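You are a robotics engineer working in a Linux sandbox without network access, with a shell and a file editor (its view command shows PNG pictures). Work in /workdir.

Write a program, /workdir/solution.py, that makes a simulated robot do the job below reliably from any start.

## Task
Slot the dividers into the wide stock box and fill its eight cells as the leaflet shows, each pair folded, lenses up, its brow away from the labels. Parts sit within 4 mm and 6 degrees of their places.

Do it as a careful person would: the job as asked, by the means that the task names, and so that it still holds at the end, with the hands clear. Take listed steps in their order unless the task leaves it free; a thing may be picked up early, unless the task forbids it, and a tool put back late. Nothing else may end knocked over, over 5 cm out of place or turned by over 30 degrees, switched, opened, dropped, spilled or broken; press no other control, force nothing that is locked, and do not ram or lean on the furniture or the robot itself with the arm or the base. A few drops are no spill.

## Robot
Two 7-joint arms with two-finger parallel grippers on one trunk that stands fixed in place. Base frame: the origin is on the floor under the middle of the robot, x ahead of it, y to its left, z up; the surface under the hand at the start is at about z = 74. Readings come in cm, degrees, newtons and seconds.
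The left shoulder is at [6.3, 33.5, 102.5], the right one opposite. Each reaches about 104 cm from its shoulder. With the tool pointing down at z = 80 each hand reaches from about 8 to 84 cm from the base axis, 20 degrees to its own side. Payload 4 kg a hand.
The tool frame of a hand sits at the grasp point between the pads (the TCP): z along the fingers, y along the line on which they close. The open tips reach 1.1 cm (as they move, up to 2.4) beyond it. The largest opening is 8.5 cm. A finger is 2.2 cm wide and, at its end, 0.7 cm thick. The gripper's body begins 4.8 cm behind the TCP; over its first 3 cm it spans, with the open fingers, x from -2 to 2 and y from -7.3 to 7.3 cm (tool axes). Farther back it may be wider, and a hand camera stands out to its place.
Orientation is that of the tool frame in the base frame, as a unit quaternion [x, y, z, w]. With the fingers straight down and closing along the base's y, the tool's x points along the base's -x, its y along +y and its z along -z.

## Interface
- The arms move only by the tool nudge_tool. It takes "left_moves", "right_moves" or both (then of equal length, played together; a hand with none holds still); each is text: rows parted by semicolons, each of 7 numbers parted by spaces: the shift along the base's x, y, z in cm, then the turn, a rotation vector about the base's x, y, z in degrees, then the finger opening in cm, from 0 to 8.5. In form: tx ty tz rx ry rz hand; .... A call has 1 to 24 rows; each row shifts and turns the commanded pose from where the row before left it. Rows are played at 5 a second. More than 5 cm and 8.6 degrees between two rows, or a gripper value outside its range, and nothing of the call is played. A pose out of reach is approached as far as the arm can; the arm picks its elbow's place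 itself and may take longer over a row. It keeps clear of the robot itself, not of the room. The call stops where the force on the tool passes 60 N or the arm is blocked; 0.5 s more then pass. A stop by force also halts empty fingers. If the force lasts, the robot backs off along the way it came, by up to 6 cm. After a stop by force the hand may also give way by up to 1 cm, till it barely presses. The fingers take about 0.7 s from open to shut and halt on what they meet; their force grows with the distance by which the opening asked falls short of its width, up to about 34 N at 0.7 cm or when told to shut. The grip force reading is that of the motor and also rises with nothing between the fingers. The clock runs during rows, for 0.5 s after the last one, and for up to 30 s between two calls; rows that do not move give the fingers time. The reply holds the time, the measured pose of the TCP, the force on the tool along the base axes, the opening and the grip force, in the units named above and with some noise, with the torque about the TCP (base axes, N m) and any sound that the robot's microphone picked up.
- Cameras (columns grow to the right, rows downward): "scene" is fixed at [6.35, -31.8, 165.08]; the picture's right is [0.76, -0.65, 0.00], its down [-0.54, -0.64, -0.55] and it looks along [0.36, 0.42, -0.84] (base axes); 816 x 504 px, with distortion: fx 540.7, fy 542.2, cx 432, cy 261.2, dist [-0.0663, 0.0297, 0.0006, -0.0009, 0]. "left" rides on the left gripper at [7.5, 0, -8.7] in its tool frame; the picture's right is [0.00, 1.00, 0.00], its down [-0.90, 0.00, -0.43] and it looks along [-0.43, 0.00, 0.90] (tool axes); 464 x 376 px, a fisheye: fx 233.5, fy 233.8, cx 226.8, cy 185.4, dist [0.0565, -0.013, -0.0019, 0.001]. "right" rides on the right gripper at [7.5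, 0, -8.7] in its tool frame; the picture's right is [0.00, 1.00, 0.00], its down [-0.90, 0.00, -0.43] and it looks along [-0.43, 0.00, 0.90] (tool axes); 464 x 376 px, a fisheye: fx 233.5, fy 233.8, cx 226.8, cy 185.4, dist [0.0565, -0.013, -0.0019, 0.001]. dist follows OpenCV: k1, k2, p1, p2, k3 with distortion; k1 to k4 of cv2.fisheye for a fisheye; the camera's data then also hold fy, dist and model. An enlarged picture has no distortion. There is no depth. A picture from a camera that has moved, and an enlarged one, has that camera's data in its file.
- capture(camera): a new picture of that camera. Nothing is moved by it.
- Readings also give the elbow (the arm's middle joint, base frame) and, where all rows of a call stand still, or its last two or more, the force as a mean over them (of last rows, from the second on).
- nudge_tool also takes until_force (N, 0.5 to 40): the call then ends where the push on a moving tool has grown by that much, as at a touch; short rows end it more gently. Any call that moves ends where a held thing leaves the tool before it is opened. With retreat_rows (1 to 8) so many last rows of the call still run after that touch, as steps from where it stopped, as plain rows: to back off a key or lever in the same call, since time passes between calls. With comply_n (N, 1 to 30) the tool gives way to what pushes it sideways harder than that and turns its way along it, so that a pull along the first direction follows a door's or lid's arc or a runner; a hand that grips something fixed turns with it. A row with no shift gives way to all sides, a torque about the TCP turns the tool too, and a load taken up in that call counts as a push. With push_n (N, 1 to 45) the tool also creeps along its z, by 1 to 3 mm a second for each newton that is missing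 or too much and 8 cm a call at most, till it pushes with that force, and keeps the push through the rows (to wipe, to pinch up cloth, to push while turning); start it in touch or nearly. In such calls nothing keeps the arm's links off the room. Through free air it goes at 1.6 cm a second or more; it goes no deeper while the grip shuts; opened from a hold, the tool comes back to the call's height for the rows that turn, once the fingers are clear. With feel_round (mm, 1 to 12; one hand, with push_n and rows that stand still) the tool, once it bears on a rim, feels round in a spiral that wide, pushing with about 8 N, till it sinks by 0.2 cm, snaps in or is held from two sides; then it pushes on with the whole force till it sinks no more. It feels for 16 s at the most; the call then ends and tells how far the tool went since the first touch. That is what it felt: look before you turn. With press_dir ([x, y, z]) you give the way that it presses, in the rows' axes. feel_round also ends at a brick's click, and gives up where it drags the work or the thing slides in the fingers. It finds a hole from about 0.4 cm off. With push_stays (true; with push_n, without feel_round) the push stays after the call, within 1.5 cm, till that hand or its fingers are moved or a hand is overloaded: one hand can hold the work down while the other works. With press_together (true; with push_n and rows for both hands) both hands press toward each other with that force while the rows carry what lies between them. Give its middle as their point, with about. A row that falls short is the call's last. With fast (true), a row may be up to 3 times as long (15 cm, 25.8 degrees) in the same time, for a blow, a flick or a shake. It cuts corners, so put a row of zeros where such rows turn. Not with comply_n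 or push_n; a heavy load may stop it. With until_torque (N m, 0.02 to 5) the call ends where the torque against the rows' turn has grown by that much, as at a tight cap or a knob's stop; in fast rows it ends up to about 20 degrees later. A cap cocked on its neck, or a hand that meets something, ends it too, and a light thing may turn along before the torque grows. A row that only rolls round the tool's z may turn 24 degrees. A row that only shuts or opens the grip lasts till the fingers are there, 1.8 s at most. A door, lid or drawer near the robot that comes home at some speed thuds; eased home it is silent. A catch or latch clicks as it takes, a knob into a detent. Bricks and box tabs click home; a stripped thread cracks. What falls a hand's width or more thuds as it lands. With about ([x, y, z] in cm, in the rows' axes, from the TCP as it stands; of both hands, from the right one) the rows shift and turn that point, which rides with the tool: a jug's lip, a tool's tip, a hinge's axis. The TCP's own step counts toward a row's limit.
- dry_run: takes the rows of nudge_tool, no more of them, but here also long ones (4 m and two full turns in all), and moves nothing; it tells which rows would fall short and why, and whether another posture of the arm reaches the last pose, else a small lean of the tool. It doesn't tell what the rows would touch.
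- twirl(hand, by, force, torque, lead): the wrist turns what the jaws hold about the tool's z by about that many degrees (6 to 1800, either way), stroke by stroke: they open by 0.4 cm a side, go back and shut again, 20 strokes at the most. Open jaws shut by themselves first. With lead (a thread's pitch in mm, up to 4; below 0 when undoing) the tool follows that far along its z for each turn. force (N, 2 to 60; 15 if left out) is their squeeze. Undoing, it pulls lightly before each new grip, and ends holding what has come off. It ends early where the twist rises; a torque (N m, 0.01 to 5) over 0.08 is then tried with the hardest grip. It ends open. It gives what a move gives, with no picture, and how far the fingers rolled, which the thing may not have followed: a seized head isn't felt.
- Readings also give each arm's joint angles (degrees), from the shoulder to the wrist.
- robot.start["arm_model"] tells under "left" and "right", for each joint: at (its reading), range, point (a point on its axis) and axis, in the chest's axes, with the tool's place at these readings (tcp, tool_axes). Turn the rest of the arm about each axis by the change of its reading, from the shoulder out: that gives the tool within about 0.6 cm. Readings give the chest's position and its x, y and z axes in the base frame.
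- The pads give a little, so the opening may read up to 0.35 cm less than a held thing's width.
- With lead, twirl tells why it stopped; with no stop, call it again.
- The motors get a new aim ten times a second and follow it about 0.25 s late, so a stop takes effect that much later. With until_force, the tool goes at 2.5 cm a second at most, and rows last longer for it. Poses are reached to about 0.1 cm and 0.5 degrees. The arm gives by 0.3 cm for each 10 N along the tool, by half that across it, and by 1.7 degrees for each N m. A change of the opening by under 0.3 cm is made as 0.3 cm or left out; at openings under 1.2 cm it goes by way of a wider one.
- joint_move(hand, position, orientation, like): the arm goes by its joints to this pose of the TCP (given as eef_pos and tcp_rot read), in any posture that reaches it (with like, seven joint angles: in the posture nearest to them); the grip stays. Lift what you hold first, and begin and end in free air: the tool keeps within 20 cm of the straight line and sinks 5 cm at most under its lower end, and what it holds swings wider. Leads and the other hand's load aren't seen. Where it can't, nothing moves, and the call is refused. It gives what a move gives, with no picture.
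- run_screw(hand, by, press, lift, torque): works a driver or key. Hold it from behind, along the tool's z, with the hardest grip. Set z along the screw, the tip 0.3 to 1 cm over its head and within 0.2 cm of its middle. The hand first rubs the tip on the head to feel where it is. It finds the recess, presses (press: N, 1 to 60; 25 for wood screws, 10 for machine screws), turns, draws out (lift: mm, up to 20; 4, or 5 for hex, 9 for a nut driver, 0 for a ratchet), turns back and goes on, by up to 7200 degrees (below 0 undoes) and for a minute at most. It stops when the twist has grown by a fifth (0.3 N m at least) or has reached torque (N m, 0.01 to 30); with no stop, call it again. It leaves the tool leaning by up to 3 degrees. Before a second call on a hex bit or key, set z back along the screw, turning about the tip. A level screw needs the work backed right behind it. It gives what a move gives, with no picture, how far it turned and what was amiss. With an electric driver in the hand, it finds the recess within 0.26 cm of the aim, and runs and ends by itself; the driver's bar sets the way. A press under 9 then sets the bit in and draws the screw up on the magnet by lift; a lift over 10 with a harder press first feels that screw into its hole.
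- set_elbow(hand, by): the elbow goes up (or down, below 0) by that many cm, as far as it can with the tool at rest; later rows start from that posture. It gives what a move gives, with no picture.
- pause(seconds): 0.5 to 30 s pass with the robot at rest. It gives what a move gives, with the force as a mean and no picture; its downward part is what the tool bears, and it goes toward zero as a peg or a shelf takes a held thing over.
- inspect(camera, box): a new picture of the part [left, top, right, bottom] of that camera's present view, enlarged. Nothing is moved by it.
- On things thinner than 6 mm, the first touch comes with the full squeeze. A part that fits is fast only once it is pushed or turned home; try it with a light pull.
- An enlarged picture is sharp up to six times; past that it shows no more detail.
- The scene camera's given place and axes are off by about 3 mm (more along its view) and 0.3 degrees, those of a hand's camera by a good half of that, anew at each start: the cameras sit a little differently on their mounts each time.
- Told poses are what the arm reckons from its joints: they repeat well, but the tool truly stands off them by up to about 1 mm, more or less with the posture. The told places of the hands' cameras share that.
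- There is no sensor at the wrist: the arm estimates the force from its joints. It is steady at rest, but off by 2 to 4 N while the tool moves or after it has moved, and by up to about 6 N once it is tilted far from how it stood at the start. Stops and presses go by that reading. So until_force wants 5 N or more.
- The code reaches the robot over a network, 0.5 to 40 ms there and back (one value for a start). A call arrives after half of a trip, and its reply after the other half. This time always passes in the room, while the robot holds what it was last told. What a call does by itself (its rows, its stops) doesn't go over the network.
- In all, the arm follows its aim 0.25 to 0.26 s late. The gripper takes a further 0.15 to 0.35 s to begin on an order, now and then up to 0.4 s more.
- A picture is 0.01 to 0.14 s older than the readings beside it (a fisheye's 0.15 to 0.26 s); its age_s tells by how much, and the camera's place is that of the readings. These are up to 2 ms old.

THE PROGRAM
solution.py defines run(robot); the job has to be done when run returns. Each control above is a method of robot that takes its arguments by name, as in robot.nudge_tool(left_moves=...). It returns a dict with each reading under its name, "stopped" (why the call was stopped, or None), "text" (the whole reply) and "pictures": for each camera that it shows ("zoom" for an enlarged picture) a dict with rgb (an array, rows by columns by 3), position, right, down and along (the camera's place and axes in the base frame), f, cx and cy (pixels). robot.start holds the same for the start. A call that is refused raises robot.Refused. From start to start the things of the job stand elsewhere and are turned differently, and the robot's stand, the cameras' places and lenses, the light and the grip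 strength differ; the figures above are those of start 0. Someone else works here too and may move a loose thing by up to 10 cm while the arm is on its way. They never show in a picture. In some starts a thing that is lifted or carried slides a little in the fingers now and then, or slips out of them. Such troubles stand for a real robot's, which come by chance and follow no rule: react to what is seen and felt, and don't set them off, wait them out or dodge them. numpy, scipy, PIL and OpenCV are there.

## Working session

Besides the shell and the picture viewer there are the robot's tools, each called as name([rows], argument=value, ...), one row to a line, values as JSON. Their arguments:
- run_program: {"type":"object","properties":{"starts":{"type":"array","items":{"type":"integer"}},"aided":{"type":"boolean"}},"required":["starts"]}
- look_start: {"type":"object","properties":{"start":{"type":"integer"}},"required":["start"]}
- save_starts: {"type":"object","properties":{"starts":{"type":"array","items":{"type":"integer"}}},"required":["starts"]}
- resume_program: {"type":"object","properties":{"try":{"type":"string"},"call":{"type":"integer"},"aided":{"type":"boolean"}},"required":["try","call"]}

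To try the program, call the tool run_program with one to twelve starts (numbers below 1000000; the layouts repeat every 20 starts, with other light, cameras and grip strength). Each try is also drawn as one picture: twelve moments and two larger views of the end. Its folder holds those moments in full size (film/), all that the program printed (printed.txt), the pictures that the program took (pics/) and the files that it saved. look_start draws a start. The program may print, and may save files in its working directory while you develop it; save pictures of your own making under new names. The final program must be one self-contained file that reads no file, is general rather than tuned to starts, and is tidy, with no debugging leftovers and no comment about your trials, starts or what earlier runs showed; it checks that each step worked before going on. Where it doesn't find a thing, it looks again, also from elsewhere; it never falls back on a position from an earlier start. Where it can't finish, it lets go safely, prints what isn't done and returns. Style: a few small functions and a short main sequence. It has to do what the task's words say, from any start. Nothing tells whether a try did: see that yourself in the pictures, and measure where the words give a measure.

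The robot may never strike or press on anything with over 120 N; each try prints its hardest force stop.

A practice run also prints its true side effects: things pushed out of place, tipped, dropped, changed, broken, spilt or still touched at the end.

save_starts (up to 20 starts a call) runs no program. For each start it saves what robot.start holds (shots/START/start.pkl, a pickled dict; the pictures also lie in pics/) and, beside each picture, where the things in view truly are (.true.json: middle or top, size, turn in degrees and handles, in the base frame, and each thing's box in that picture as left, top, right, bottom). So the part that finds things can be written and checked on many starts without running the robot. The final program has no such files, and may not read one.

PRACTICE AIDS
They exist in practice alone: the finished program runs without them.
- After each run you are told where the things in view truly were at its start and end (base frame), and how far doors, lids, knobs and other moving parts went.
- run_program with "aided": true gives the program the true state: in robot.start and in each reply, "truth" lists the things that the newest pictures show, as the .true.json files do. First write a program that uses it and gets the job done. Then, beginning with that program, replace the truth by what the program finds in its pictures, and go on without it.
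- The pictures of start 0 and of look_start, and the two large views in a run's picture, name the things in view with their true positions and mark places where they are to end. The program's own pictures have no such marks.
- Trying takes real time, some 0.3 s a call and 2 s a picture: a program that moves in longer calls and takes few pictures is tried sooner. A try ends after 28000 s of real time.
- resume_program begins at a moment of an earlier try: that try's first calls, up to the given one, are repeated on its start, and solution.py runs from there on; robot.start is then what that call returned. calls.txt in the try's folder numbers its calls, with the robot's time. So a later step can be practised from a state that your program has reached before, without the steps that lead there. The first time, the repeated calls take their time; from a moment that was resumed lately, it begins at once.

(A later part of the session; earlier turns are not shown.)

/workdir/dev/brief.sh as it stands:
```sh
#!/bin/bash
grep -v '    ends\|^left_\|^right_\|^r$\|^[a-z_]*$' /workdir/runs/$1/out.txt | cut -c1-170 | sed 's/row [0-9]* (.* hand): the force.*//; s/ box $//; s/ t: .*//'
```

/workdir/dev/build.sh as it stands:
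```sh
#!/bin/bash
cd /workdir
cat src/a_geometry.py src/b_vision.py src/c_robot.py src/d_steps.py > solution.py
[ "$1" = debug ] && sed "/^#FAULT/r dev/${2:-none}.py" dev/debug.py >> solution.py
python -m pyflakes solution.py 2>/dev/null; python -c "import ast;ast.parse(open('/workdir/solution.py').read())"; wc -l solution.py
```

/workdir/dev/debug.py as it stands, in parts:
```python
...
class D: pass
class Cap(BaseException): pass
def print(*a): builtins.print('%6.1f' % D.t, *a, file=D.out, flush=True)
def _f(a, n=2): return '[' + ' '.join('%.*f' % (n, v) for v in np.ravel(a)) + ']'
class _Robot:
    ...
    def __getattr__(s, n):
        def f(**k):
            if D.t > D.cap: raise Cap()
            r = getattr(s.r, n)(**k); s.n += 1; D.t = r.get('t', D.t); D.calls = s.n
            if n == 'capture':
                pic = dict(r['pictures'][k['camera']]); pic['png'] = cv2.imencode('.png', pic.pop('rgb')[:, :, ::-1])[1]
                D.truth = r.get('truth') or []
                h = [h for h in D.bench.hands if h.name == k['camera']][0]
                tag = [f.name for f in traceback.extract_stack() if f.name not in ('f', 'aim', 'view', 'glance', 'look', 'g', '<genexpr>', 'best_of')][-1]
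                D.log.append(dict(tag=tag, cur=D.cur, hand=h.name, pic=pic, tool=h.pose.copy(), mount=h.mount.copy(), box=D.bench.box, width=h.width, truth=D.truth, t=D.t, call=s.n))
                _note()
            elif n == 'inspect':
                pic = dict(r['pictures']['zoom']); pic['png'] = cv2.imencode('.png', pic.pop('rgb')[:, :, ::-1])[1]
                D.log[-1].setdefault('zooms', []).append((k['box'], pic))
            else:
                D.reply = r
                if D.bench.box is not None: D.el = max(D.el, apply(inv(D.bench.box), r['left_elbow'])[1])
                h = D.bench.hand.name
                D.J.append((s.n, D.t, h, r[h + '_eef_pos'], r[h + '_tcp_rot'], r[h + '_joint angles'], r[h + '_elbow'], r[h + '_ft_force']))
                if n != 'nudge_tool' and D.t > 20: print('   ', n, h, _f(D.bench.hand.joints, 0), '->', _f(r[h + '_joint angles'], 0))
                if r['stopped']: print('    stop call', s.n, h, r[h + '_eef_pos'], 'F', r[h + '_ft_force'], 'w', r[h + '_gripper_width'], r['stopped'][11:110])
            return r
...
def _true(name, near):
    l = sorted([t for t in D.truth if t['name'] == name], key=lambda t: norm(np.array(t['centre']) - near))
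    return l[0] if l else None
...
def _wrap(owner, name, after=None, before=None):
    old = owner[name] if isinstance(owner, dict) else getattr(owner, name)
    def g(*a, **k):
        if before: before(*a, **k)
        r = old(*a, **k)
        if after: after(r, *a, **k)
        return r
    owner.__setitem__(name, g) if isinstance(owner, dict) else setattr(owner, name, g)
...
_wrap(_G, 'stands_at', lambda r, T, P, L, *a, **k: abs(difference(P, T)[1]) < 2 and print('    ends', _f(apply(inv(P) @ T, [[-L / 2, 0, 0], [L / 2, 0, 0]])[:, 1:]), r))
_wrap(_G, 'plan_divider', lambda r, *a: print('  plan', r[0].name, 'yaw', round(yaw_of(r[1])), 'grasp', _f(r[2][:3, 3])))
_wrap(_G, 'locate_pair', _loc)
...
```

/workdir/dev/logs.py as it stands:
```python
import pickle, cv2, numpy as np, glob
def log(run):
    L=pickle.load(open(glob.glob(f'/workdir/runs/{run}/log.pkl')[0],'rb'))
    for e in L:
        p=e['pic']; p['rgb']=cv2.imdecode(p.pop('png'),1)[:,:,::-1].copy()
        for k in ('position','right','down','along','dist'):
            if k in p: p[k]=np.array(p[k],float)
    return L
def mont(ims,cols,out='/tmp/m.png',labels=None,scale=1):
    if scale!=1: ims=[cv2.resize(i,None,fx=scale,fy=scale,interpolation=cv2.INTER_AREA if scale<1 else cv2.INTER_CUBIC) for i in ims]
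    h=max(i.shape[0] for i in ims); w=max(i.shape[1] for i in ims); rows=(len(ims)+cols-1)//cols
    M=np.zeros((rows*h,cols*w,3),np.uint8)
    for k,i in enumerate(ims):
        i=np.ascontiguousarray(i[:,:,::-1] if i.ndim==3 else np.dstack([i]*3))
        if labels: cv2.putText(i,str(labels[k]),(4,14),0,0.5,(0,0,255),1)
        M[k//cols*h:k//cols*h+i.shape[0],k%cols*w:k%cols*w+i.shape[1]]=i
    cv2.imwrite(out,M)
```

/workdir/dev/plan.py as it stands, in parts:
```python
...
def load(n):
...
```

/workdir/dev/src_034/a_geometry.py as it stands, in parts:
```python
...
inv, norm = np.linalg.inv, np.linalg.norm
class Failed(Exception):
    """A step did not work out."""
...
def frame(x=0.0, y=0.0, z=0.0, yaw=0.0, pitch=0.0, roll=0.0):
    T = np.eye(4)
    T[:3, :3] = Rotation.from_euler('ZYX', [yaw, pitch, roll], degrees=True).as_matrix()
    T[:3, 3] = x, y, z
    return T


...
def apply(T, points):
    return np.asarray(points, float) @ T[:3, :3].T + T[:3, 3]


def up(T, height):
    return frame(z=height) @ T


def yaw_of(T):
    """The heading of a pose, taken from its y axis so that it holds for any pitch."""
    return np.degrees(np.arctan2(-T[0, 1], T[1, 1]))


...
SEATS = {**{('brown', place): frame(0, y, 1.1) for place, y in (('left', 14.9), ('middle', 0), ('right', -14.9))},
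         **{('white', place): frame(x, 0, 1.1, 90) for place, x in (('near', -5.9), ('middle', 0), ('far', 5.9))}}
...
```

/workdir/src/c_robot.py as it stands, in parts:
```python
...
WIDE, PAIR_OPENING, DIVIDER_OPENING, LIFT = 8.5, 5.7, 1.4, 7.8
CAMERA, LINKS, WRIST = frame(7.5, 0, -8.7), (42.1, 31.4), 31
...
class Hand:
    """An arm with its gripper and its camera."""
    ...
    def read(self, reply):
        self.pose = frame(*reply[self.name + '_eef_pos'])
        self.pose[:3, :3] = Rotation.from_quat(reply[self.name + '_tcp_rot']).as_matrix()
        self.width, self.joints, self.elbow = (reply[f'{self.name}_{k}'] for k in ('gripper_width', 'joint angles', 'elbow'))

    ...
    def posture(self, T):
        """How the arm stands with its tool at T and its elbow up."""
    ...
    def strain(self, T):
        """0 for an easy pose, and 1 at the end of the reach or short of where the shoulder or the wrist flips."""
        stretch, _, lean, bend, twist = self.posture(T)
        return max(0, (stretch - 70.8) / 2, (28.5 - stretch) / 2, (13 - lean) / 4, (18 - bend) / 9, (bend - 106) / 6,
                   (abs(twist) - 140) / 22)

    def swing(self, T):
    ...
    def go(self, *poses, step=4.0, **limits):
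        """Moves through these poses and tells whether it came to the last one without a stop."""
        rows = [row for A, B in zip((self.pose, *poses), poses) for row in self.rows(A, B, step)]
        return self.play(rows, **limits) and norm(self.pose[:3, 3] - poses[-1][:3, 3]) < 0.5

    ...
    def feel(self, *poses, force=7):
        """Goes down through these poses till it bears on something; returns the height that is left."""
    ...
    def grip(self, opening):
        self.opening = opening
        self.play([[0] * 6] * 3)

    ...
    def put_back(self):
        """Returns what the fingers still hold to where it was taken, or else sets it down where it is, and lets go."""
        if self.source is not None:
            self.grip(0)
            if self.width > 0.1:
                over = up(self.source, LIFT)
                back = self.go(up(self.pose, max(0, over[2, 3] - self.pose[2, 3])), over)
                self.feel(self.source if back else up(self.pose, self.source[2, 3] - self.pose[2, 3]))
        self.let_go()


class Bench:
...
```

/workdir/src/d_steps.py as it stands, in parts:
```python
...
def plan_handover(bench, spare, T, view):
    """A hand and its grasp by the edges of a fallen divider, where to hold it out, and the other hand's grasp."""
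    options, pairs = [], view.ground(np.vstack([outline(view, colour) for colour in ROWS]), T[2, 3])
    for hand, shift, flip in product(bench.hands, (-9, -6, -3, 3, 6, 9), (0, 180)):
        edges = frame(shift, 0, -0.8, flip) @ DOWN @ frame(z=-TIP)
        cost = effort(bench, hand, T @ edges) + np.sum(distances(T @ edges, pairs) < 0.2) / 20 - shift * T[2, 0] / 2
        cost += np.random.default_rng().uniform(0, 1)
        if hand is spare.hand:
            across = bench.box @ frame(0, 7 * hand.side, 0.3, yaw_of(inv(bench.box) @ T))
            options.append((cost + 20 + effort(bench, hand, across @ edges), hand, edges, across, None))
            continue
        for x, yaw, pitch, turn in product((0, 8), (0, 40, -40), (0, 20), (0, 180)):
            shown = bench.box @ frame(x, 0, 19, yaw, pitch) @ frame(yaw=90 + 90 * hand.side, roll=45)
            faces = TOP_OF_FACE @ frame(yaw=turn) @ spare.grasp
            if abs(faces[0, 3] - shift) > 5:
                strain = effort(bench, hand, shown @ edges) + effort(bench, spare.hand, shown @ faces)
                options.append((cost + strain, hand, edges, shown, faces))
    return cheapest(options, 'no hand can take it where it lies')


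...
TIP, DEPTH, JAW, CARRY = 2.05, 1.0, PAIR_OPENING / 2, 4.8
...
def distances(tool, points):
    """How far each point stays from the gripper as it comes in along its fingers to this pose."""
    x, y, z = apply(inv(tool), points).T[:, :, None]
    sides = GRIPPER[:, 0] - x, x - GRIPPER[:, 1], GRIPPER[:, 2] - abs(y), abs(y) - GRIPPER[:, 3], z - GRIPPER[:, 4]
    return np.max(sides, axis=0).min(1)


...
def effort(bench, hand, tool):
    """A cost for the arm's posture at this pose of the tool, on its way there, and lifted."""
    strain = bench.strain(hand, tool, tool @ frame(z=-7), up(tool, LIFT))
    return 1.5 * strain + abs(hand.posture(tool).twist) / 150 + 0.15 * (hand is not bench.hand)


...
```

```bash
cd /workdir; python - <<'E'
p='dev/debug.py'; s=open(p).read()
s=s.replace("""lambda r, *a: print('  plan', r[0].name, 'yaw', round(yaw_of(r[1])), 'grasp', _f(r[2][:3, 3])))""","""lambda r, *a: print('  plan', r.hand.name, 'yaw', round(yaw_of(r.facing)), 'grasp', _f(r.grasp[:3, 3])))
_wrap(_G, 'find_fallen', lambda r, b, k: print('  fallen', _f((inv(b.box) @ r[0])[:3, 3]), 'y axis', _f(r[0][:3, 1]), _true(k + ' divider', r[0][:3, 3])['centre'] if D.truth else '', _f(r[0][:3, 3])))
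_wrap(_G, 'plan_handover', lambda r, *a: print('  handover', r[0].name, 'shift', r[1][0, 3], 'shown', _f(r[2][:3, 3]), _f(r[2][:3, 0]), 'RELAY' if r[3] is None else ''))
_wrap(Hand, 'take', lambda r, h, a, b: 'divider' in D.cur and (b > 1 or h is not D.bench.hand) and print('    took', h.name, h.width, 'F', D.reply[h.name + '_ft_force']))""")
s=s.replace("h = D.bench.hand.name\n","h = k.get('hand') or ('left' if 'left_moves' in k else 'right')\n")
open(p,'w').write(s)
E
cat > dev/fault_fall2.py <<'E'
D.rng = np.random.default_rng(); D.drops = 0
def _drop(bench, kind, place, facing, grasp, lo, hi):
    hand = bench.hand
    rows = hand.rows(hand.pose, up(bench.box @ SEATS[kind, place] @ facing @ grasp, LIFT - 0.4), 4.0)
    n = len(rows); k = int(D.rng.uniform(lo, hi) * n) - 2; rows = rows + [[0] * 6] * 4
    text = '; '.join(' '.join(f'{v:.4f}' for v in (*row, 0 if i < k else 1.5)) for i, row in enumerate(rows[:max(k, 0) + 4]))
    hand.read(hand.robot.nudge_tool(**{hand.name + '_moves': text})); hand.grip(1.5); hand.grip(0)
    print('  DROP row', k, 'of', n)
    raise Failed('INJECTED drop')
_ins = insert_divider
def insert_divider(bench, kind, place, facing, grasp):
    if (place, D.drops) == ('left', 0): D.drops = 1; _drop(bench, kind, place, facing, grasp, 0.45, 0.9)
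    if (place, D.drops) == ('middle', 1): D.drops = 2; _drop(bench, kind, place, facing, grasp, 0.15, 0.9)
    return _ins(bench, kind, place, facing, grasp)
_slot = slot_divider
def slot_divider(bench, kind, place):
    if place == 'right': raise Cap()
    return _slot(bench, kind, place)
E
dev/build.sh debug fault_fall2
```

```text
1335 solution.py
```

run_program(starts=[162,160,167], aided=true)

```text
start 162: the program ran to its end; ended at 450 s after 385 calls; force stops 0; side effects: none; picture: runs/036_start162/film.png
truly, at the start (base frame, cm): brown divider middle [38.0, -34.7, 77.0], turned 0.0 degrees; white divider middle [50.1, 3.7, 77.0], turned -90.0 degrees; brown divider middle [38.0, -38.2, 77.0], turned 0.0 degrees; white divider middle [53.2, 3.7, 77.0], turned -90.0 degrees; brown divider middle [38.0, -41.7, 77.0], turned 0.0 degrees; white divider middle [56.3, 3.7, 77.0], turned -90.0 degrees; red sunglasses middle [52.3, -23.1, 76.2], turned -94.0 degrees; yellow sunglasses middle [27.4, 30.5, 76.2], turned -94.0 degrees; green sunglasses middle [35.7, -23.1, 76.2], turned -96.0 degrees; blue sunglasses middle [44.0, 30.5, 76.2], turned -96.0 degrees; red reading glasses middle [52.4, 30.5, 76.2], turned -85.0 degrees; yellow reading glasses middle [44.1, -23.1, 76.2], turned -88.0 degrees; green reading glasses middle [35.8, 30.5, 76.2], turned -88.0 degrees; blue reading glasses middle [27.5, -23.1, 76.2], turned -85.0 degrees; right temple arm middle [44.9, 31.0, 75.7], turned to 87.6 degrees (shut 88.0, open 0.0); right temple arm middle [52.8, 31.1, 75.7], turned to 87.6 degrees (shut 88.0, open 0.0)
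truly, at the end (base frame, cm): brown divider middle [35.1, 18.6, 77.4], turned 180.0 degrees; white divider middle [50.1, 3.7, 77.0], turned -90.0 degrees; brown divider middle [35.1, 3.8, 77.4], turned 180.0 degrees; white divider middle [53.2, 3.7, 77.0], turned -90.0 degrees; brown divider middle [38.0, -41.7, 77.0], turned 0.0 degrees; white divider middle [56.3, 3.7, 77.0], turned -90.0 degrees; red sunglasses middle [52.3, -23.1, 76.2], turned -94.0 degrees; yellow sunglasses middle [27.4, 30.5, 76.2], turned -94.0 degrees; green sunglasses middle [35.7, -23.1, 76.2], turned -96.0 degrees; blue sunglasses middle [44.0, 30.5, 76.2], turned -96.0 degrees; red reading glasses middle [52.4, 30.5, 76.2], turned -85.0 degrees; yellow reading glasses middle [44.1, -23.1, 76.2], turned -88.0 degrees; green reading glasses middle [35.8, 30.5, 76.2], turned -88.0 degrees; blue reading glasses middle [27.5, -23.1, 76.2], turned -85.0 degrees; wide stock box middle [35.1, 3.7, 76.6], turned -90.0 degrees; stock box board middle [40.0, -1.5, 75.0], turned -90.0 degrees
truly, parts that move: right temple arm turns from 88 (shut) to 0 (open) degrees: 87.6 at the start, 87.6 to 87.6 on the way, 87.6 at the end; right temple arm turns from 88 (shut) to 0 (open) degrees: 87.6 at the start, 87.6 to 87.6 on the way, 87.6 at the end; right temple arm turns from 88 (shut) to 0 (open) degrees: 87.6 at the start, 87.6 to 87.6 on the way, 87.6 at the end; right temple arm turns from 88 (shut) to 0 (open) degrees: 87.6 at the start, 87.6 to 87.6 on the way, 87.6 at the end; right temple arm turns from 88 (shut) to 0 (open) degrees: 87.6 at the start, 87.6 to 87.7 on the way, 87.6 at the end; left temple arm turns from 85 (shut) to 0 (open) degrees: 85 at the start, 85 to 85 on the way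, 85 at the end; right temple arm turns from 88 (shut) to 0 (open) degrees: 87.6 at the start, 87.6 to 87.6 on the way, 87.6 at the end; left temple arm turns from 85 (shut) to 0 (open) degrees: 85 at the start, 85 to 85 on the way, 85 at the end

start 160: the program ran to its end; ended at 642 s after 600 calls; force stops 0; side effects: none; picture: runs/036_start160/film.png
truly, at the start (base frame, cm): brown divider middle [48.0, -24.7, 77.0], turned 0.0 degrees; white divider middle [60.1, 13.7, 77.0], turned -90.0 degrees; brown divider middle [48.0, -28.2, 77.0], turned 0.0 degrees; white divider middle [63.2, 13.7, 77.0], turned -90.0 degrees; brown divider middle [48.0, -31.7, 77.0], turned 0.0 degrees; white divider middle [66.3, 13.7, 77.0], turned -90.0 degrees; red sunglasses middle [62.3, -13.1, 76.2], turned -94.0 degrees; yellow sunglasses middle [37.4, 40.5, 76.2], turned -94.0 degrees; green sunglasses middle [45.7, -13.1, 76.2], turned -96.0 degrees; blue sunglasses middle [54.0, 40.5, 76.2], turned -96.0 degrees; red reading glasses middle [62.4, 40.5, 76.2], turned -85.0 degrees; yellow reading glasses middle [54.1, -13.1, 76.2], turned -88.0 degrees; green reading glasses middle [45.8, 40.5, 76.2], turned -88.0 degrees; blue reading glasses middle [37.5, -13.1, 76.2], turned -85.0 degrees; right temple arm middle [37.9, -12.5, 75.7], turned to 87.6 degrees (shut 88.0, open 0.0); right temple arm middle [54.6, -12.5, 75.7], turned to 87.6 degrees (shut 88.0, open 0.0)
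truly, at the end (base frame, cm): brown divider middle [45.3, 28.7, 77.4], turned 180.0 degrees; white divider middle [60.1, 13.7, 77.0], turned -90.0 degrees; brown divider middle [47.6, -20.4, 76.1], turned 1.0 degrees; white divider middle [63.2, 13.7, 77.0], turned -90.0 degrees; brown divider middle [48.0, -31.7, 77.0], turned 0.0 degrees; white divider middle [66.3, 13.7, 77.0], turned -90.0 degrees; red sunglasses middle [62.3, -13.1, 76.2], turned -94.0 degrees; yellow sunglasses middle [37.4, 40.5, 76.2], turned -94.0 degrees; green sunglasses middle [45.7, -13.1, 76.2], turned -96.0 degrees; blue sunglasses middle [54.0, 40.5, 76.2], turned -96.0 degrees; red reading glasses middle [62.4, 40.5, 76.2], turned -85.0 degrees; yellow reading glasses middle [54.1, -13.1, 76.2], turned -88.0 degrees; green reading glasses middle [45.8, 40.5, 76.2], turned -88.0 degrees; blue reading glasses middle [37.5, -13.1, 76.2], turned -85.0 degrees; right temple arm middle [38.2, 41.0, 75.7], turned to 87.6 degrees (shut 88.0, open 0.0); left temple arm middle [38.0, -13.5, 75.1], turned to 85.0 degrees (shut 85.0, open 0.0)
truly, parts that move: right temple arm turns from 88 (shut) to 0 (open) degrees: 87.6 at the start, 87.6 to 87.6 on the way, 87.6 at the end; right temple arm turns from 88 (shut) to 0 (open) degrees: 87.6 at the start, 87.6 to 87.6 on the way, 87.6 at the end; right temple arm turns from 88 (shut) to 0 (open) degrees: 87.6 at the start, 87.6 to 87.6 on the way, 87.6 at the end; left temple arm turns from 85 (shut) to 0 (open) degrees: 85 at the start, 85 to 85 on the way, 85 at the end; right temple arm turns from 88 (shut) to 0 (open) degrees: 87.6 at the start, 87.6 to 87.6 on the way, 87.6 at the end; right temple arm turns from 88 (shut) to 0 (open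) degrees: 87.6 at the start, 87.6 to 87.6 on the way, 87.6 at the end; right temple arm turns from 88 (shut) to 0 (open) degrees: 87.6 at the start, 87.6 to 87.6 on the way, 87.6 at the end; right temple arm turns from 88 (shut) to 0 (open) degrees: 87.6 at the start, 87.6 to 87.6 on the way, 87.6 at the end

start 167: the program ran to its end; ended at 848 s after 707 calls; force stops 0; side effects: none; picture: runs/036_start167/film.png
truly, at the start (base frame, cm): brown divider middle [48.0, -29.7, 77.0], turned 0.0 degrees; white divider middle [60.1, 8.7, 77.0], turned -90.0 degrees; brown divider middle [48.0, -33.2, 77.0], turned 0.0 degrees; white divider middle [63.2, 8.7, 77.0], turned -90.0 degrees; brown divider middle [48.0, -36.7, 77.0], turned 0.0 degrees; white divider middle [66.3, 8.7, 77.0], turned -90.0 degrees; red sunglasses middle [62.3, -18.1, 76.2], turned -94.0 degrees; yellow sunglasses middle [37.4, 35.5, 76.2], turned -94.0 degrees; green sunglasses middle [45.7, -18.1, 76.2], turned -96.0 degrees; blue sunglasses middle [54.0, 35.5, 76.2], turned -96.0 degrees; red reading glasses middle [62.4, 35.5, 76.2], turned -85.0 degrees; yellow reading glasses middle [54.1, -18.1, 76.2], turned -88.0 degrees; green reading glasses middle [45.8, 35.5, 76.2], turned -88.0 degrees; blue reading glasses middle [37.5, -18.1, 76.2], turned -85.0 degrees; right temple arm middle [37.9, -17.5, 75.7], turned to 87.6 degrees (shut 88.0, open 0.0); left temple arm middle [46.5, -18.6, 75.1], turned to 85.0 degrees (shut 85.0, open 0.0)
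truly, at the end (base frame, cm): brown divider middle [45.4, 23.6, 77.4], turned 179.0 degrees; white divider middle [60.1, 8.7, 77.0], turned -90.0 degrees; brown divider middle [45.2, 8.7, 77.4], turned 179.0 degrees; white divider middle [63.2, 8.7, 77.0], turned -90.0 degrees; brown divider middle [48.0, -36.7, 77.0], turned 0.0 degrees; white divider middle [66.3, 8.7, 77.0], turned -90.0 degrees; red sunglasses middle [62.3, -18.1, 76.2], turned -94.0 degrees; yellow sunglasses middle [37.4, 35.5, 76.2], turned -94.0 degrees; green sunglasses middle [45.8, -18.2, 76.2], turned -96.0 degrees; blue sunglasses middle [54.0, 35.5, 76.2], turned -96.0 degrees; red reading glasses middle [62.3, 35.5, 76.2], turned -85.0 degrees; yellow reading glasses middle [54.1, -18.1, 76.2], turned -88.0 degrees; green reading glasses middle [45.7, 35.5, 76.2], turned -88.0 degrees; blue reading glasses middle [37.5, -18.1, 76.2], turned -85.0 degrees; wide stock box middle [45.2, 8.7, 76.6], turned -91.0 degrees; stock box board middle [50.0, 3.5, 75.0], turned -90.0 degrees
truly, parts that move: right temple arm turns from 88 (shut) to 0 (open) degrees: 87.6 at the start, 87.6 to 87.7 on the way, 87.6 at the end; left temple arm turns from 85 (shut) to 0 (open) degrees: 85 at the start, 85 to 85 on the way, 85 at the end; right temple arm turns from 88 (shut) to 0 (open) degrees: 87.6 at the start, 87.6 to 87.6 on the way, 87.6 at the end; right temple arm turns from 88 (shut) to 0 (open) degrees: 87.6 at the start, 87.6 to 87.6 on the way, 87.6 at the end; right temple arm turns from 88 (shut) to 0 (open) degrees: 87.6 at the start, 87.6 to 87.6 on the way, 87.6 at the end; right temple arm turns from 88 (shut) to 0 (open) degrees: 87.6 at the start, 87.6 to 87.6 on the way,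 87.6 at the end; left temple arm turns from 85 (shut) to 0 (open) degrees: 85 at the start, 85 to 85 on the way, 85 at the end; left temple arm turns from 85 (shut) to 0 (open) degrees: 85 at the start, 85 to 85 on the way, 85 at the end
```

```bash
cd /workdir; for s in 162 160 167; do echo "### $s"; dev/brief.sh 036_start$s | grep -v 'survey\|calibrated\|set_elbow\|joint_move' | cut -c1-135 | head -60; done
```

```text
### 162
  25.4 box [35.41 3.81 78.09] 0.1 
  37.0 == brown divider left call 16
  68.4   divider at [1.96 -38.54 0.70] yaw -0.7 pitch -0.0 from rough [-1.74 -0.04 0.00] err [0.00 -0.04 0.09] true top 79.1 tilt 0
  68.4   plan right yaw 0 grasp [-0.21 0.00 0.39]
  80.9   DROP row 9 of 14
  80.9 left brown divider: INJECTED drop
 107.3     SHORT right [27.11 21.34 89.93] [22.82 24.91 92.39] [83 49 0 65 29 76 -88] [70 94 68 105 -94]
 108.0     SHORT right [27.08 21.34 90.33] [40.00 -38.29 94.43] [83 49 -0 65 29 77 -88] [41 -8 12 54 8]
 108.8     SHORT right [27.09 21.33 90.30] [40.00 -38.29 94.43] [83 49 -0 65 29 77 -88] [41 -8 12 54 8]
 109.5     SHORT right [27.09 21.33 90.31] [40.00 -38.29 94.43] [83 49 -0 65 29 77 -88] [41 -8 12 54 8]
 110.2     SHORT right [27.09 21.33 90.31] [40.00 -38.29 94.43] [83 49 -0 65 29 77 -88] [41 -8 12 54 8]
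 128.4   fallen [0.61 2.45 -1.00] y axis [0.01 1.00 -0.01] [36.2, 6.2, 77.1] [36.08 6.20 77.36]
 128.4   handover left shift 6.0 shown [43.47 3.74 97.36] [-0.94 0.00 0.34] 
 142.6     took left 4.2 F [0.2, 1.2, 0.8]
 158.3     took right 0.33 F [-3.6, -2.1, 0.7]
 171.6     stop call 124 right [37.88, -34.57, 80.59] F [-0.4, -1.5, -0.1] w 0.29 
 172.6     stop call 125 right [37.82, -34.67, 80.43] F [-1.3, -0.6, 1.0] w 0.29 
 173.8     stop call 126 right [37.71, -34.63, 79.71] F [0.9, 0.2, 1.7] w 0.29 
 173.8     feel left 0.31 w 0.29
 180.6   divider at [2.47 -38.43 0.70] yaw -0.3 pitch -0.0 from rough [-0.08 -0.02 0.05] err [-0.02 -0.02 0.04] true top 79.1 tilt 0
 207.2   divider at [0.10 14.93 1.07] yaw 0.1 pitch 0.8 from rough [-0.00 0.05 0.07] err [-0.14 -0.05 -0.05] true top 79.5 tilt 0
 207.2 == brown divider middle call 158
 212.9   divider at [2.91 -41.89 0.70] yaw 0.0 pitch -0.0 from rough [-1.55 0.03 0.16] err [-0.01 -0.02 -0.07] true top 79.1 tilt 0
 212.9   plan right yaw 0 grasp [-0.21 0.00 0.39]
 223.8   DROP row 2 of 11
 223.8 middle brown divider: INJECTED drop
 283.8   fallen [2.86 -28.88 -0.98] y axis [0.08 1.00 -0.01] [38.2, -25.0, 77.1] [38.18 -24.98 77.36]
 283.8   handover right shift -6.0 shown [35.34 -3.09 78.64] [1.00 -0.08 -0.00] RELAY
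 289.5     took right 4.2 F [0.3, -0.7, 1.4]
 297.9     stop call 247 right [29.3, -2.76, 80.35] F [-0.2, 1.3, 2.4] w 4.2 
 297.9     feel left 0.44 w 4.2
 313.1 middle brown divider: it is not back in its rack
 373.8   fallen [0.01 -7.01 0.65] y axis [0.07 0.99 -0.07] [35.3, -3.2, 78.5] [35.25 -3.16 78.98]
 373.8   handover left shift 6.0 shown [43.26 3.84 97.33] [-0.94 0.00 0.34] 
 387.4     took left 4.2 F [0.7, 0.6, 0.1]
 403.3     took right 0.35 F [-1.7, 1.3, 0.4]
 423.4   divider at [3.02 -41.98 0.70] yaw -0.0 pitch -0.0 from rough [0.22 0.05 -0.14] err [0.07 0.03 0.07] true top 79.1 tilt 0
 450.1   divider at [0.20 -0.07 1.15] yaw -0.1 pitch -0.0 from rough [0.00 0.00 0.01] err [-0.12 0.06 -0.01] true top 79.5 tilt 0 box [
 450.1 TIME CAP
 450.1 real 771 cpu 38 calls 385 pics 102 elbow 33
### 160
  23.3 box [45.45 13.63 78.07] 0.2 [-0.05 -0.07 -0.33 0.17]
  35.3 == brown divider left call 16
  69.3   divider at [2.40 -38.54 0.70] yaw -0.3 pitch -0.0 from rough [0.10 -0.04 0.00] err [-0.05 -0.01 0.12] true top 79.1 tilt 0
  69.3   plan right yaw 0 grasp [2.38 0.00 0.32]
  82.0   DROP row 10 of 14
  82.0 left brown divider: INJECTED drop
 153.3   fallen [0.55 5.60 -0.88] y axis [0.01 1.00 -0.02] [46.1, 19.4, 77.1] [46.10 19.39 77.43]
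 153.3   handover left shift 3.0 shown [53.55 13.79 97.30] [-1.00 0.00 0.00] 
 167.4     took left 4.21 F [-0.9, -0.4, 1.7]
 183.2     took right 0.32 F [0.0, 1.6, 3.6]
 196.6     stop call 139 right [50.56, -24.72, 80.49] F [-1.0, 0.1, 1.2] w 0.29 
 197.7     stop call 140 right [50.5, -24.73, 80.37] F [-1.0, 0.3, 0.9] w 0.29 
 197.7     feel left 1.07 w 0.29
 204.4   divider at [2.99 -38.53 0.71] yaw -0.2 pitch -0.0 from rough [0.48 -0.05 0.02] err [-0.03 0.04 0.10] true top 79.1 tilt 0
 237.2   divider at [0.16 14.88 1.17] yaw 0.0 pitch 0.6 from rough [-0.00 0.15 0.05] err [-0.17 -0.07 -0.01] true top 79.5 tilt 0
 237.2 == brown divider middle call 173
 244.9   divider at [2.88 -42.02 0.71] yaw 0.2 pitch -0.0 from rough [-1.29 -0.09 0.04] err [-0.06 -0.06 0.07] true top 79.1 tilt 0
 244.9   plan right yaw 0 grasp [-0.21 0.00 0.39]
 256.5   DROP row 0 of 11
 256.5 middle brown divider: INJECTED drop
 320.5   fallen [2.45 -34.48 -2.06] y axis [-0.02 0.87 0.49] [47.6, -20.4, 76.1] [47.70 -20.42 76.25]
 320.5 middle brown divider: no hand can take it where it lies
 382.3   fallen [2.42 -34.48 -2.14] y axis [-0.01 0.87 0.49] [47.6, -20.4, 76.1] [47.66 -20.42 76.17]
 382.3 middle brown divider: no hand can take it where it lies
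 446.1   fallen [2.30 -34.51 -2.13] y axis [-0.01 0.87 0.49] [47.6, -20.4, 76.1] [47.63 -20.49 76.17]
 446.1 middle brown divider: no hand can take it where it lies
 509.3   fallen [2.33 -34.52 -2.14] y axis [-0.02 0.87 0.49] [47.6, -20.4, 76.1] [47.64 -20.42 76.17]
 509.3 middle brown divider: no hand can take it where it lies
 572.6   fallen [2.44 -34.45 -2.07] y axis [-0.01 0.87 0.49] [47.6, -20.4, 76.1] [47.68 -20.43 76.25]
 572.6 middle brown divider: no hand can take it where it lies
 636.1   fallen [2.39 -34.49 -2.09] y axis [-0.01 0.87 0.49] [47.6, -20.4, 76.1] [47.67 -20.42 76.20]
 636.1 middle brown divider: no hand can take it where it lies
 639.1 The box is not finished: the middle brown divider is not in its place.
 642.3 real 1114 cpu 77 calls 600 pics 194 elbow 29
### 167
  22.6 box [45.37 8.83 78.61] -0.1 
  34.3 == brown divider left call 16
  66.0   divider at [2.69 -38.48 0.70] yaw -0.2 pitch -0.0 from rough [-2.31 0.02 0.00] err [-0.23 -0.14 0.15] true top 79.1 tilt 0
  66.0   plan right yaw 0 grasp [-0.21 0.00 0.39]
  77.8   DROP row 5 of 14
  77.8 left brown divider: INJECTED drop
 146.1   fallen [1.43 -14.01 -0.99] y axis [0.01 1.00 -0.01] [47.0, -5.0, 77.1] [47.05 -4.83 77.37]
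 146.1   handover left shift 9.0 shown [53.58 9.19 97.36] [-1.00 -0.00 0.00] 
 157.2     feel left 0.40 w 5.41
 159.2     took left 4.16 F [-0.9, -3.4, 5.6]
 160.7     SHORT left [55.77 -4.92 87.80] [55.83 -5.31 88.35] [32 47 -16 69 19 59 130] [61 -40 46 58 -141]
 160.7 left brown divider: the left hand was stopped on its way
 242.8   fallen [1.48 -14.08 -0.75] y axis [0.03 1.00 -0.03] [47.0, -5.4, 77.1] [47.13 -5.29 77.72]
 242.8   handover left shift 9.0 shown [53.78 8.73 97.47] [-1.00 0.01 0.00] 
 258.5 left brown divider: the fingers did not close on it
 260.2     SHORT left [55.14 -5.27 88.36] [55.24 -5.10 88.90] [32 46 -16 70 20 58 130] [60 -41 44 57 -141]
 332.1   fallen [1.47 -14.17 -0.81] y axis [0.01 1.00 -0.01] [47.0, -5.7, 77.1] [47.08 -5.64 77.63]
 332.1   handover left shift 9.0 shown [53.74 8.47 97.44] [-1.00 0.01 0.00] 
 350.1 left brown divider: the fingers did not close on it
 351.9     SHORT left [55.13 -5.60 88.32] [55.31 -5.54 88.87] [34 46 -14 70 18 58 129] [61 -41 45 58 -139]
 421.4   fallen [1.51 -14.51 -0.51] y axis [0.00 1.00 -0.04] [47.1, -6.2, 77.1] [47.25 -6.18 77.88]
 421.4   handover left shift 9.0 shown [53.88 8.26 97.39] [-1.00 0.01 0.00] 
 436.3 left brown divider: the fingers did not close on it
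 515.2   fallen [1.55 -14.33 -1.04] y axis [0.02 1.00 -0.04] [47.1, -6.2, 77.1] [47.21 -6.03 77.39]
 515.2   handover left shift 9.0 shown [53.82 8.23 97.44] [-1.00 0.01 0.00] 
 526.5     stop call 435 left [55.98, -6.18, 80.42] F [-0.1, 0.1, 1.0] w 5.36 
 526.5     feel left 0.44 w 5.36
 528.5     took left 4.21 F [0.5, 0.7, 3.7]
 544.0     took right 0.31 F [1.8, 1.6, -0.6]
 563.5   divider at [3.04 -37.92 0.72] yaw 0.2 pitch -0.0 from rough [0.24 -0.07 0.18] err [-0.17 -0.07 -0.04] true top 79.1 tilt 0
 595.3   divider at [0.25 14.92 1.29] yaw -0.0 pitch -0.0 from rough [-0.00 0.15 0.13] err [-0.32 -0.08 -0.06] true top 79.5 tilt 0
 595.3 == brown divider middle call 480
 601.4   divider at [3.60 -41.78 0.72] yaw 0.9 pitch -0.0 from rough [-1.47 -0.11 0.01] err [-0.17 -0.02 0.14] true top 79.1 tilt 0
 601.4   plan right yaw 0 grasp [-0.21 0.00 0.39]
 612.1   DROP row 1 of 11
 612.1 middle brown divider: INJECTED drop
 675.1   fallen [3.47 -31.90 -1.42] y axis [0.13 0.98 0.15] [48.1, -23.1, 76.6] [48.28 -23.10 76.89]
 675.1   handover right shift -6.0 shown [45.19 1.84 78.62] [0.99 -0.13 -0.00] RELAY
 681.3     took right 4.24 F [-1.2, 2.0, 5.9]
 705.5 middle brown divider: it is not back in its rack
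 769.5   fallen [-0.20 -7.17 0.56] y axis [0.16 0.99 -0.03] [45.1, 1.6, 78.5] [45.08 1.82 78.93]
 769.5   handover left shift -9.0 shown [53.38 8.86 97.37] [-1.00 0.01 0.00] 
 782.4     took left 4.21 F [-0.1, -0.5, -0.9]
 798.3     took right 0.31 F [1.5, 0.9, -1.2]
 813.0     stop call 673 right [48.02, -33.19, 80.47] F [-0.5, 0.7, -0.3] w 0.29 
 814.0     stop call 674 right [48.11, -33.18, 80.42] F [-2.0, 0.4, 2.1] w 0.29 
 814.0     feel left 1.07 w 0.29
 821.4   divider at [3.81 -42.10 0.74] yaw 0.8 pitch -0.0 from rough [0.44 0.03 0.11] err [-0.21 -0.04 0.03] true top 79.1 tilt 0
 848.4   divider at [0.08 -0.02 1.00] yaw -0.1 pitch 0.5 from rough [-0.00 0.05 -0.15] err [-0.21 -0.10 0.10] true top 79.5 tilt 0 box 
 848.4 TIME CAP
 848.4 real 1388 cpu 80 calls 707 pics 204 elbow 31
```

```bash
cd /workdir; grep -n -B3 -A8 SHORT runs/036_start162/out.txt | cut -c1-200 | head -30; python - <<'E'
import pickle,glob,numpy as np
np.set_printoptions(precision=1,suppress=True,linewidth=170)
J=pickle.load(open('/workdir/runs/036_start162/joints.pkl','rb'))
for j in J:
    if 98<j[1]<130: print(j[0],j[1],j[2],j[3],j[5],j[6])
st=pickle.load(open(sorted(glob.glob('/workdir/shots/*/start.pkl'))[0],'rb'))
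print({k:[j['range'] for j in v['joints']] if isinstance(v,dict) and 'joints' in v else v for k,v in st['arm_model'].items()})
mx=[]
for d in sorted(glob.glob('/workdir/runs/02[89]_*')+glob.glob('/workdir/runs/033_*')):
    try: J=pickle.load(open(d+'/joints.pkl','rb'))
    except Exception: continue
    j=max(J,key=lambda j:j[5][0]); mx.append((round(j[5][0]),d[-3:],j[2][0],np.round(j[3]).tolist()))
print(sorted(mx)[-8:])
E
```

```text
9-  68.4   plan right yaw 0 grasp [-0.21 0.00 0.39]
10-  80.9   DROP row 9 of 14
11-  80.9 left brown divider: INJECTED drop
12: 107.3     SHORT right [27.11 21.34 89.93] [22.82 24.91 92.39] [83 49 0 65 29 76 -88] [70 94 68 105 -94]
13: 108.0     SHORT right [27.08 21.34 90.33] [40.00 -38.29 94.43] [83 49 -0 65 29 77 -88] [41 -8 12 54 8]
14: 108.8     SHORT right [27.09 21.33 90.30] [40.00 -38.29 94.43] [83 49 -0 65 29 77 -88] [41 -8 12 54 8]
15: 109.5     SHORT right [27.09 21.33 90.31] [40.00 -38.29 94.43] [83 49 -0 65 29 77 -88] [41 -8 12 54 8]
16: 110.2     SHORT right [27.09 21.33 90.31] [40.00 -38.29 94.43] [83 49 -0 65 29 77 -88] [41 -8 12 54 8]
17- 120.8 survey 6
18- 128.4   fallen [0.61 2.45 -1.00] y axis [0.01 1.00 -0.01] [36.2, 6.2, 77.1] [36.08 6.20 77.36]
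19- 128.4   handover left shift 6.0 shown [43.47 3.74 97.36] [-0.94 0.00 0.34] 
20- 142.6     took left 4.2 F [0.2, 1.2, 0.8]
21- 158.3     took right 0.33 F [-3.6, -2.1, 0.7]
22- 171.6     stop call 124 right [37.88, -34.57, 80.59] F [-0.4, -1.5, -0.1] w 0.29 row 10 (right hand): the force on the tool changed by as much as was asked; the commanded pose now 
23- 172.6     stop call 125 right [37.82, -34.67, 80.43] F [-1.3, -0.6, 1.0] w 0.29 row 2 (right hand): the force on the tool changed by as much as was asked; the commanded pose now l
24- 173.8     stop call 126 right [37.71, -34.63, 79.71] F [0.9, 0.2, 1.7] w 0.29 row 2 (right hand): the force on the tool changed by as much as was asked; the commanded pose now l
75 101.0 right [30.31, 26.15, 89.35] [75.6, 62.3, 0.0, 34.1, 16.7, 93.5, -74.3] [15.82, 2.9, 122.0]
80 102.7 right [30.33, 18.55, 89.15] [69.3, 39.9, -4.1, 80.0, 18.9, 57.2, -82.3] [16.0, -8.0, 134.79]
82 104.3 right [30.26, 22.43, 88.93] [75.8, 66.1, -0.6, 29.6, 20.3, 103.7, -71.7] [15.89, 4.21, 119.5]
87 106.1 right [30.35, 18.64, 88.16] [68.6, 41.0, -5.6, 80.2, 20.7, 56.6, -83.9] [16.5, -7.6, 134.31]
89 107.3 right [27.11, 21.34, 89.93] [83.0, 49.3, 0.0, 65.0, 28.8, 76.1, -87.7] [10.38, -1.39, 129.9]
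90 108.0 right [27.08, 21.34, 90.33] [83.0, 49.1, -0.1, 64.7, 28.8, 76.6, -87.5] [10.38, -1.52, 130.1]
91 108.8 right [27.09, 21.33, 90.3] [83.0, 49.1, -0.1, 64.7, 28.8, 76.6, -87.5] [10.4, -1.5, 130.01]
92 109.5 right [27.09, 21.33, 90.31] [83.0, 49.1, -0.1, 64.7, 28.8, 76.6, -87.5] [10.4, -1.5, 130.01]
93 110.2 right [27.09, 21.33, 90.31] [83.0, 49.1, -0.1, 64.7, 28.8, 76.6, -87.5] [10.4, -1.5, 130.01]
94 112.4 right [49.64, 6.94, 92.2] [44.1, 37.5, -6.1, 78.5, 17.0, 55.6, -57.3] [24.7, -15.61, 135.89]
96 114.0 right [35.49, 7.03, 92.26] [56.6, 28.1, -6.9, 95.7, 20.5, 51.7, -74.7] [17.3, -16.8, 139.62]
98 116.4 right [39.38, -20.78, 93.7] [13.7, 15.1, -7.0, 111.1, 1.4, 55.0, -21.7] [16.69, -31.0, 143.08]
100 117.7 right [49.55, -20.79, 92.09] [16.1, 19.4, -3.4, 110.3, 9.8, 37.4, -26.1] [19.6, -29.58, 142.19]
102 119.4 right [49.45, -38.19, 92.02] [-12.9, 17.7, -5.5, 113.2, -0.6, 35.5, 8.5] [18.32, -36.39, 142.59]
104 120.8 right [39.4, -38.09, 93.75] [-12.2, 12.7, -4.3, 114.1, 1.5, 54.2, 7.1] [14.9, -35.48, 143.47]
106 128.4 right [30.82, 6.33, 91.21] [55.9, 26.5, -14.5, 101.9, 26.0, 50.0, -85.1] [16.91, -17.88, 140.2]
{'left': {'at': [31.74, 31.37, 66.72, 86.96, -29.03, 80.71, -143.4], 'range': [[-175.0, 175.0], [-126.0, 126.0], [-175.0, 175.0], [2.0, 145.0], [-175.0, 175.0], [-117.0, 117.0], [-175.0, 175.0]], 'point': [[6.0, 33.0, -12.84], [6.28, 33.46, 0.0], [15.93, 28.24, 17.96], [25.54, 22.0, 35.62], [42.35, 33.78, 31.98], [50.76, 40.0, 30.28], [50.8, 39.98, 13.53]], 'axis': [[0.0, 0.0, -1.0], [0.5261, 0.8504, 0.0], [0.4427, -0.2739, 0.8538], [-0.4591, 0.7487, 0.4782], [0.7926, 0.5883, -0.1602], [-0.5961, 0.8029, -0.001], [0.0016, 0.0, -1.0]], 'slides': [False, False, False, False, False, False, False], 'tcp': [50.82, 39.98, -0.67], 'tool_axes': [[-1.0, 0.0002, -0.0016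], [0.0002, 1.0, 0.0], [0.0016, 0.0, -1.0]]}, 'right': {'at': [9.26, 35.76, -32.42, 69.52, 18.68, 79.69, 139.99], 'range': [[-175.0, 175.0], [-126.0, 126.0], [-175.0, 175.0], [2.0, 145.0], [-175.0, 175.0], [-117.0, 117.0], [-175.0, 175.0]], 'point': [[6.0, -33.0, -12.84], [6.09, -33.53, 0.0], [18.32, -32.18, 17.07], [30.1, -29.72, 34.34], [45.46, -16.06, 30.83], [53.44, -9.35, 28.94], [53.46, -9.35, 12.19]], 'axis': [[0.0, 0.0, 1.0], [-0.161, 0.987, 0.0], [-0.5768, -0.0941, -0.8114], [-0.5652, 0.7631, 0.3133], [-0.7543, -0.6319, 0.1783], [-0.6424, 0.7664, -0.0018], [-0.0017, 0.001, 1.0]], 'slides': [False, False, False, False, False, False, False], 'tcp': [53.48, -9.37, -2.01], 'tool_axes': [[-1.0, 0.0007, -0.0017], [0.0007, 1.0, -0.001], [0.0017, -0.001, -1.0]]}}
[(99, '114', 'r', [22.0, -18.0, 86.0]), (100, '158', 'l', [26.0, 1.0, 87.0]), (105, '138', 'l', [26.0, 1.0, 87.0]), (107, '159', 'l', [23.0, -11.0, 93.0]), (110, '123', 'l', [23.0, 0.0, 92.0]), (110, '135', 'r', [37.0, -5.0, 90.0]), (110, '142', 'l', [40.0, 45.0, 94.0]), (111, '115', 'r', [38.0, -6.0, 90.0])]
```

```bash
cd /workdir; python - <<'E'
exec(open('/workdir/dev/com.py').read())
import pickle,glob
class R:
    start=pickle.load(open(sorted(glob.glob('/workdir/shots/*/start.pkl'))[0],'rb'))
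H={n:Hand(R,n) for n in ('left','right')}
mx=[]
for d in sorted(glob.glob('/workdir/runs/02[789]_*')+glob.glob('/workdir/runs/03[346]_*')):
    try: J=pickle.load(open(d+'/joints.pkl','rb'))
    except Exception: continue
    o=[]
    for j in J:
        T=frame(*j[3]); T[:3,:3]=Rotation.from_quat(j[4]).as_matrix(); h=H[j[2]]
        o.append((round(-h.side*h.posture(T).bearing),d[-12:],j[2][0],round(j[1]),np.round(j[3]).tolist(),apply(T,[0,0,-31]).round().tolist()))
    mx.append(max(o))
for m in sorted(mx)[-14:]: print(m)
E
```

```text
(76, '033_start143', 'r', 126, [30.0, 19.0, 91.0], [23.0, 33.0, 117.0])
(76, '034_start162', 'r', 126, [30.0, 26.0, 89.0], [23.0, 33.0, 119.0])
(77, '034_start163', 'l', 242, [29.0, -24.0, 90.0], [21.0, -31.0, 119.0])
(78, '027_start112', 'r', 90, [34.0, 22.0, 89.0], [21.0, 33.0, 115.0])
(78, '033_start159', 'l', 1452, [23.0, -11.0, 94.0], [15.0, -10.0, 124.0])
(79, '028_start118', 'l', 209, [27.0, 7.0, 94.0], [13.0, -1.0, 120.0])
(80, '029_start138', 'l', 207, [27.0, 7.0, 94.0], [13.0, -2.0, 120.0])
(80, '033_start158', 'l', 208, [27.0, 7.0, 94.0], [12.0, -2.0, 120.0])
(84, '036_start162', 'r', 110, [27.0, 21.0, 90.0], [13.0, 27.0, 117.0])
(86, '028_start102', 'l', 196, [23.0, 6.0, 92.0], [8.0, 5.0, 119.0])
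(86, '028_start114', 'l', 198, [23.0, 6.0, 92.0], [8.0, 5.0, 119.0])
(86, '033_start142', 'l', 197, [23.0, 6.0, 92.0], [8.0, 6.0, 119.0])
(87, '027_start103', 'l', 197, [23.0, 1.0, 92.0], [8.0, 1.0, 119.0])
(87, '029_start123', 'l', 204, [23.0, 0.0, 92.0], [8.0, -0.0, 119.0])
```

```bash
cd /workdir; python - <<'E'
p='src/c_robot.py'; s=open(p).read()
s=s.replace('''        """0 for an easy pose, and 1 at the end of the reach or short of where the shoulder or the wrist flips."""
        stretch, _, lean, bend, twist = self.posture(T)
        return max(0, (stretch - 70.8) / 2, (28.5 - stretch) / 2, (13 - lean) / 4, (18 - bend) / 9, (bend - 106) / 6,
                   (abs(twist) - 140) / 22)
''','''        """0 for an easy pose, and 1 at the end of the reach, at the other shoulder or short of where a joint flips."""
        stretch, _, lean, bend, twist = self.posture(T)
        room = norm((apply(T, [0, 0, -WRIST]) - self.shoulder * [1, -1, 1])[:2])
        return max(0, (stretch - 70.8) / 2, (28.5 - stretch) / 2, (13 - lean) / 4, (18 - bend) / 9, (bend - 106) / 6,
                   (abs(twist) - 140) / 22, (15 - room) / 2)
''')
s=s.replace('''                over = up(self.source, LIFT)
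                back = self.go(up(self.pose, max(0, over[2, 3] - self.pose[2, 3])), over)
                self.feel(self.source if back else up(self.pose, self.source[2, 3] - self.pose[2, 3]))
''','''                over = up(self.source, LIFT)
                if not self.go(up(self.pose, max(0, over[2, 3] - self.pose[2, 3])), over):
                    self.source = up(self.pose, self.source[2, 3] - self.pose[2, 3])
                wiggle = zip(np.linspace(1.6, 0.5, 11), cycle((0, 0.2, 0, -0.2)))
                self.feel(*(up(self.source, z) @ frame(y=y) for z, y in wiggle), self.source)
''')
open(p,'w').write(s)
p='src/d_steps.py'; s=open(p).read()
s=s.replace('''    for hand, shift, flip in product(bench.hands, (-9, -6, -3, 3, 6, 9), (0, 180)):
        edges = frame(shift, 0, -0.8, flip) @ DOWN @ frame(z=-TIP)
        cost = effort(bench, hand, T @ edges) + np.sum(distances(T @ edges, pairs) < 0.2) / 20 - shift * T[2, 0] / 2
        cost += np.random.default_rng().uniform(0, 1)
''','''    for hand, shift, flip in product(bench.hands, (-9, -6, -3, 3, 6, 9), (0, 180)):
        roll = np.clip(np.degrees(T[2, 1]), -15, 15)
        edges = frame(shift, roll=-roll) @ frame(z=-0.8 - abs(roll) / 30, yaw=flip) @ DOWN @ frame(z=-TIP)
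        cost = effort(bench, hand, T @ edges) + np.sum(distances(T @ edges, pairs) < 0.2) / 20 - shift * T[2, 0] / 2
        cost += np.random.default_rng().uniform(0, 1)
''')
open(p,'w').write(s)
E
grep -n "def plan_handover" -A22 src/d_steps.py
```

```text
115:def plan_handover(bench, spare, T, view):
116-    """A hand and its grasp by the edges of a fallen divider, where to hold it out, and the other hand's grasp."""
117-    options, pairs = [], view.ground(np.vstack([outline(view, colour) for colour in ROWS]), T[2, 3])
118-    for hand, shift, flip in product(bench.hands, (-9, -6, -3, 3, 6, 9), (0, 180)):
119-        roll = np.clip(np.degrees(T[2, 1]), -15, 15)
120-        edges = frame(shift, roll=-roll) @ frame(z=-0.8 - abs(roll) / 30, yaw=flip) @ DOWN @ frame(z=-TIP)
121-        cost = effort(bench, hand, T @ edges) + np.sum(distances(T @ edges, pairs) < 0.2) / 20 - shift * T[2, 0] / 2
122-        cost += np.random.default_rng().uniform(0, 1)
123-        if hand is spare.hand:
124-            across = bench.box @ frame(0, 7 * hand.side, 0.3, yaw_of(inv(bench.box) @ T))
125-            options.append((cost + 20 + effort(bench, hand, across @ edges), hand, edges, across, None))
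126-            continue
127-        for x, yaw, pitch, turn in product((0, 8), (0, 40, -40), (0, 20), (0, 180)):
128-            shown = bench.box @ frame(x, 0, 19, yaw, pitch) @ frame(yaw=90 + 90 * hand.side, roll=45)
129-            faces = TOP_OF_FACE @ frame(yaw=turn) @ spare.grasp
130-            if abs(faces[0, 3] - shift) > 5:
131-                strain = effort(bench, hand, shown @ edges) + effort(bench, spare.hand, shown @ faces)
132-                options.append((cost + strain, hand, edges, shown, faces))
133-    return cheapest(options, 'no hand can take it where it lies')
134-
135-
136-def rack_again(bench, spare):
137-    """One hand holds a fallen divider out for the other to put back; one out of its reach is laid on the box first."""
```

```bash
cd /workdir; python - <<'E'
p='src/d_steps.py'; s=open(p).read()
s=s.replace('''    for hand, shift, flip in product(bench.hands, (-9, -6, -3, 3, 6, 9), (0, 180)):
        roll = np.clip(np.degrees(T[2, 1]), -15, 15)
        edges = frame(shift, roll=-roll) @''','''    roll = np.degrees(np.clip(T[2, 1], -0.25, 0.25) - T[2, 1])
    for hand, shift, flip in product(bench.hands, (-9, -6, -3, 3, 6, 9), (0, 180)):
        edges = frame(shift, roll=roll) @''')
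open(p,'w').write(s)
p='dev/fault_fall2.py'; s=open(p).read()
a=s.index('def insert_divider')
s=s[:a]+'''D.which = D.rng.choice(['left', 'middle', 'right'])
def insert_divider(bench, kind, place, facing, grasp):
    if (place, D.drops) == (D.which, 0): D.drops = 1; _drop(bench, kind, place, facing, grasp, 0.2, 1.0)
    return _ins(bench, kind, place, facing, grasp)
_slot = slot_divider
def slot_divider(bench, kind, place):
    if D.drops: raise Cap()
    return _slot(bench, kind, place)
D.cap0 = 560
'''
open(p,'w').write(s)
E
dev/build.sh debug fault_fall2
```

```text
1340 solution.py
```

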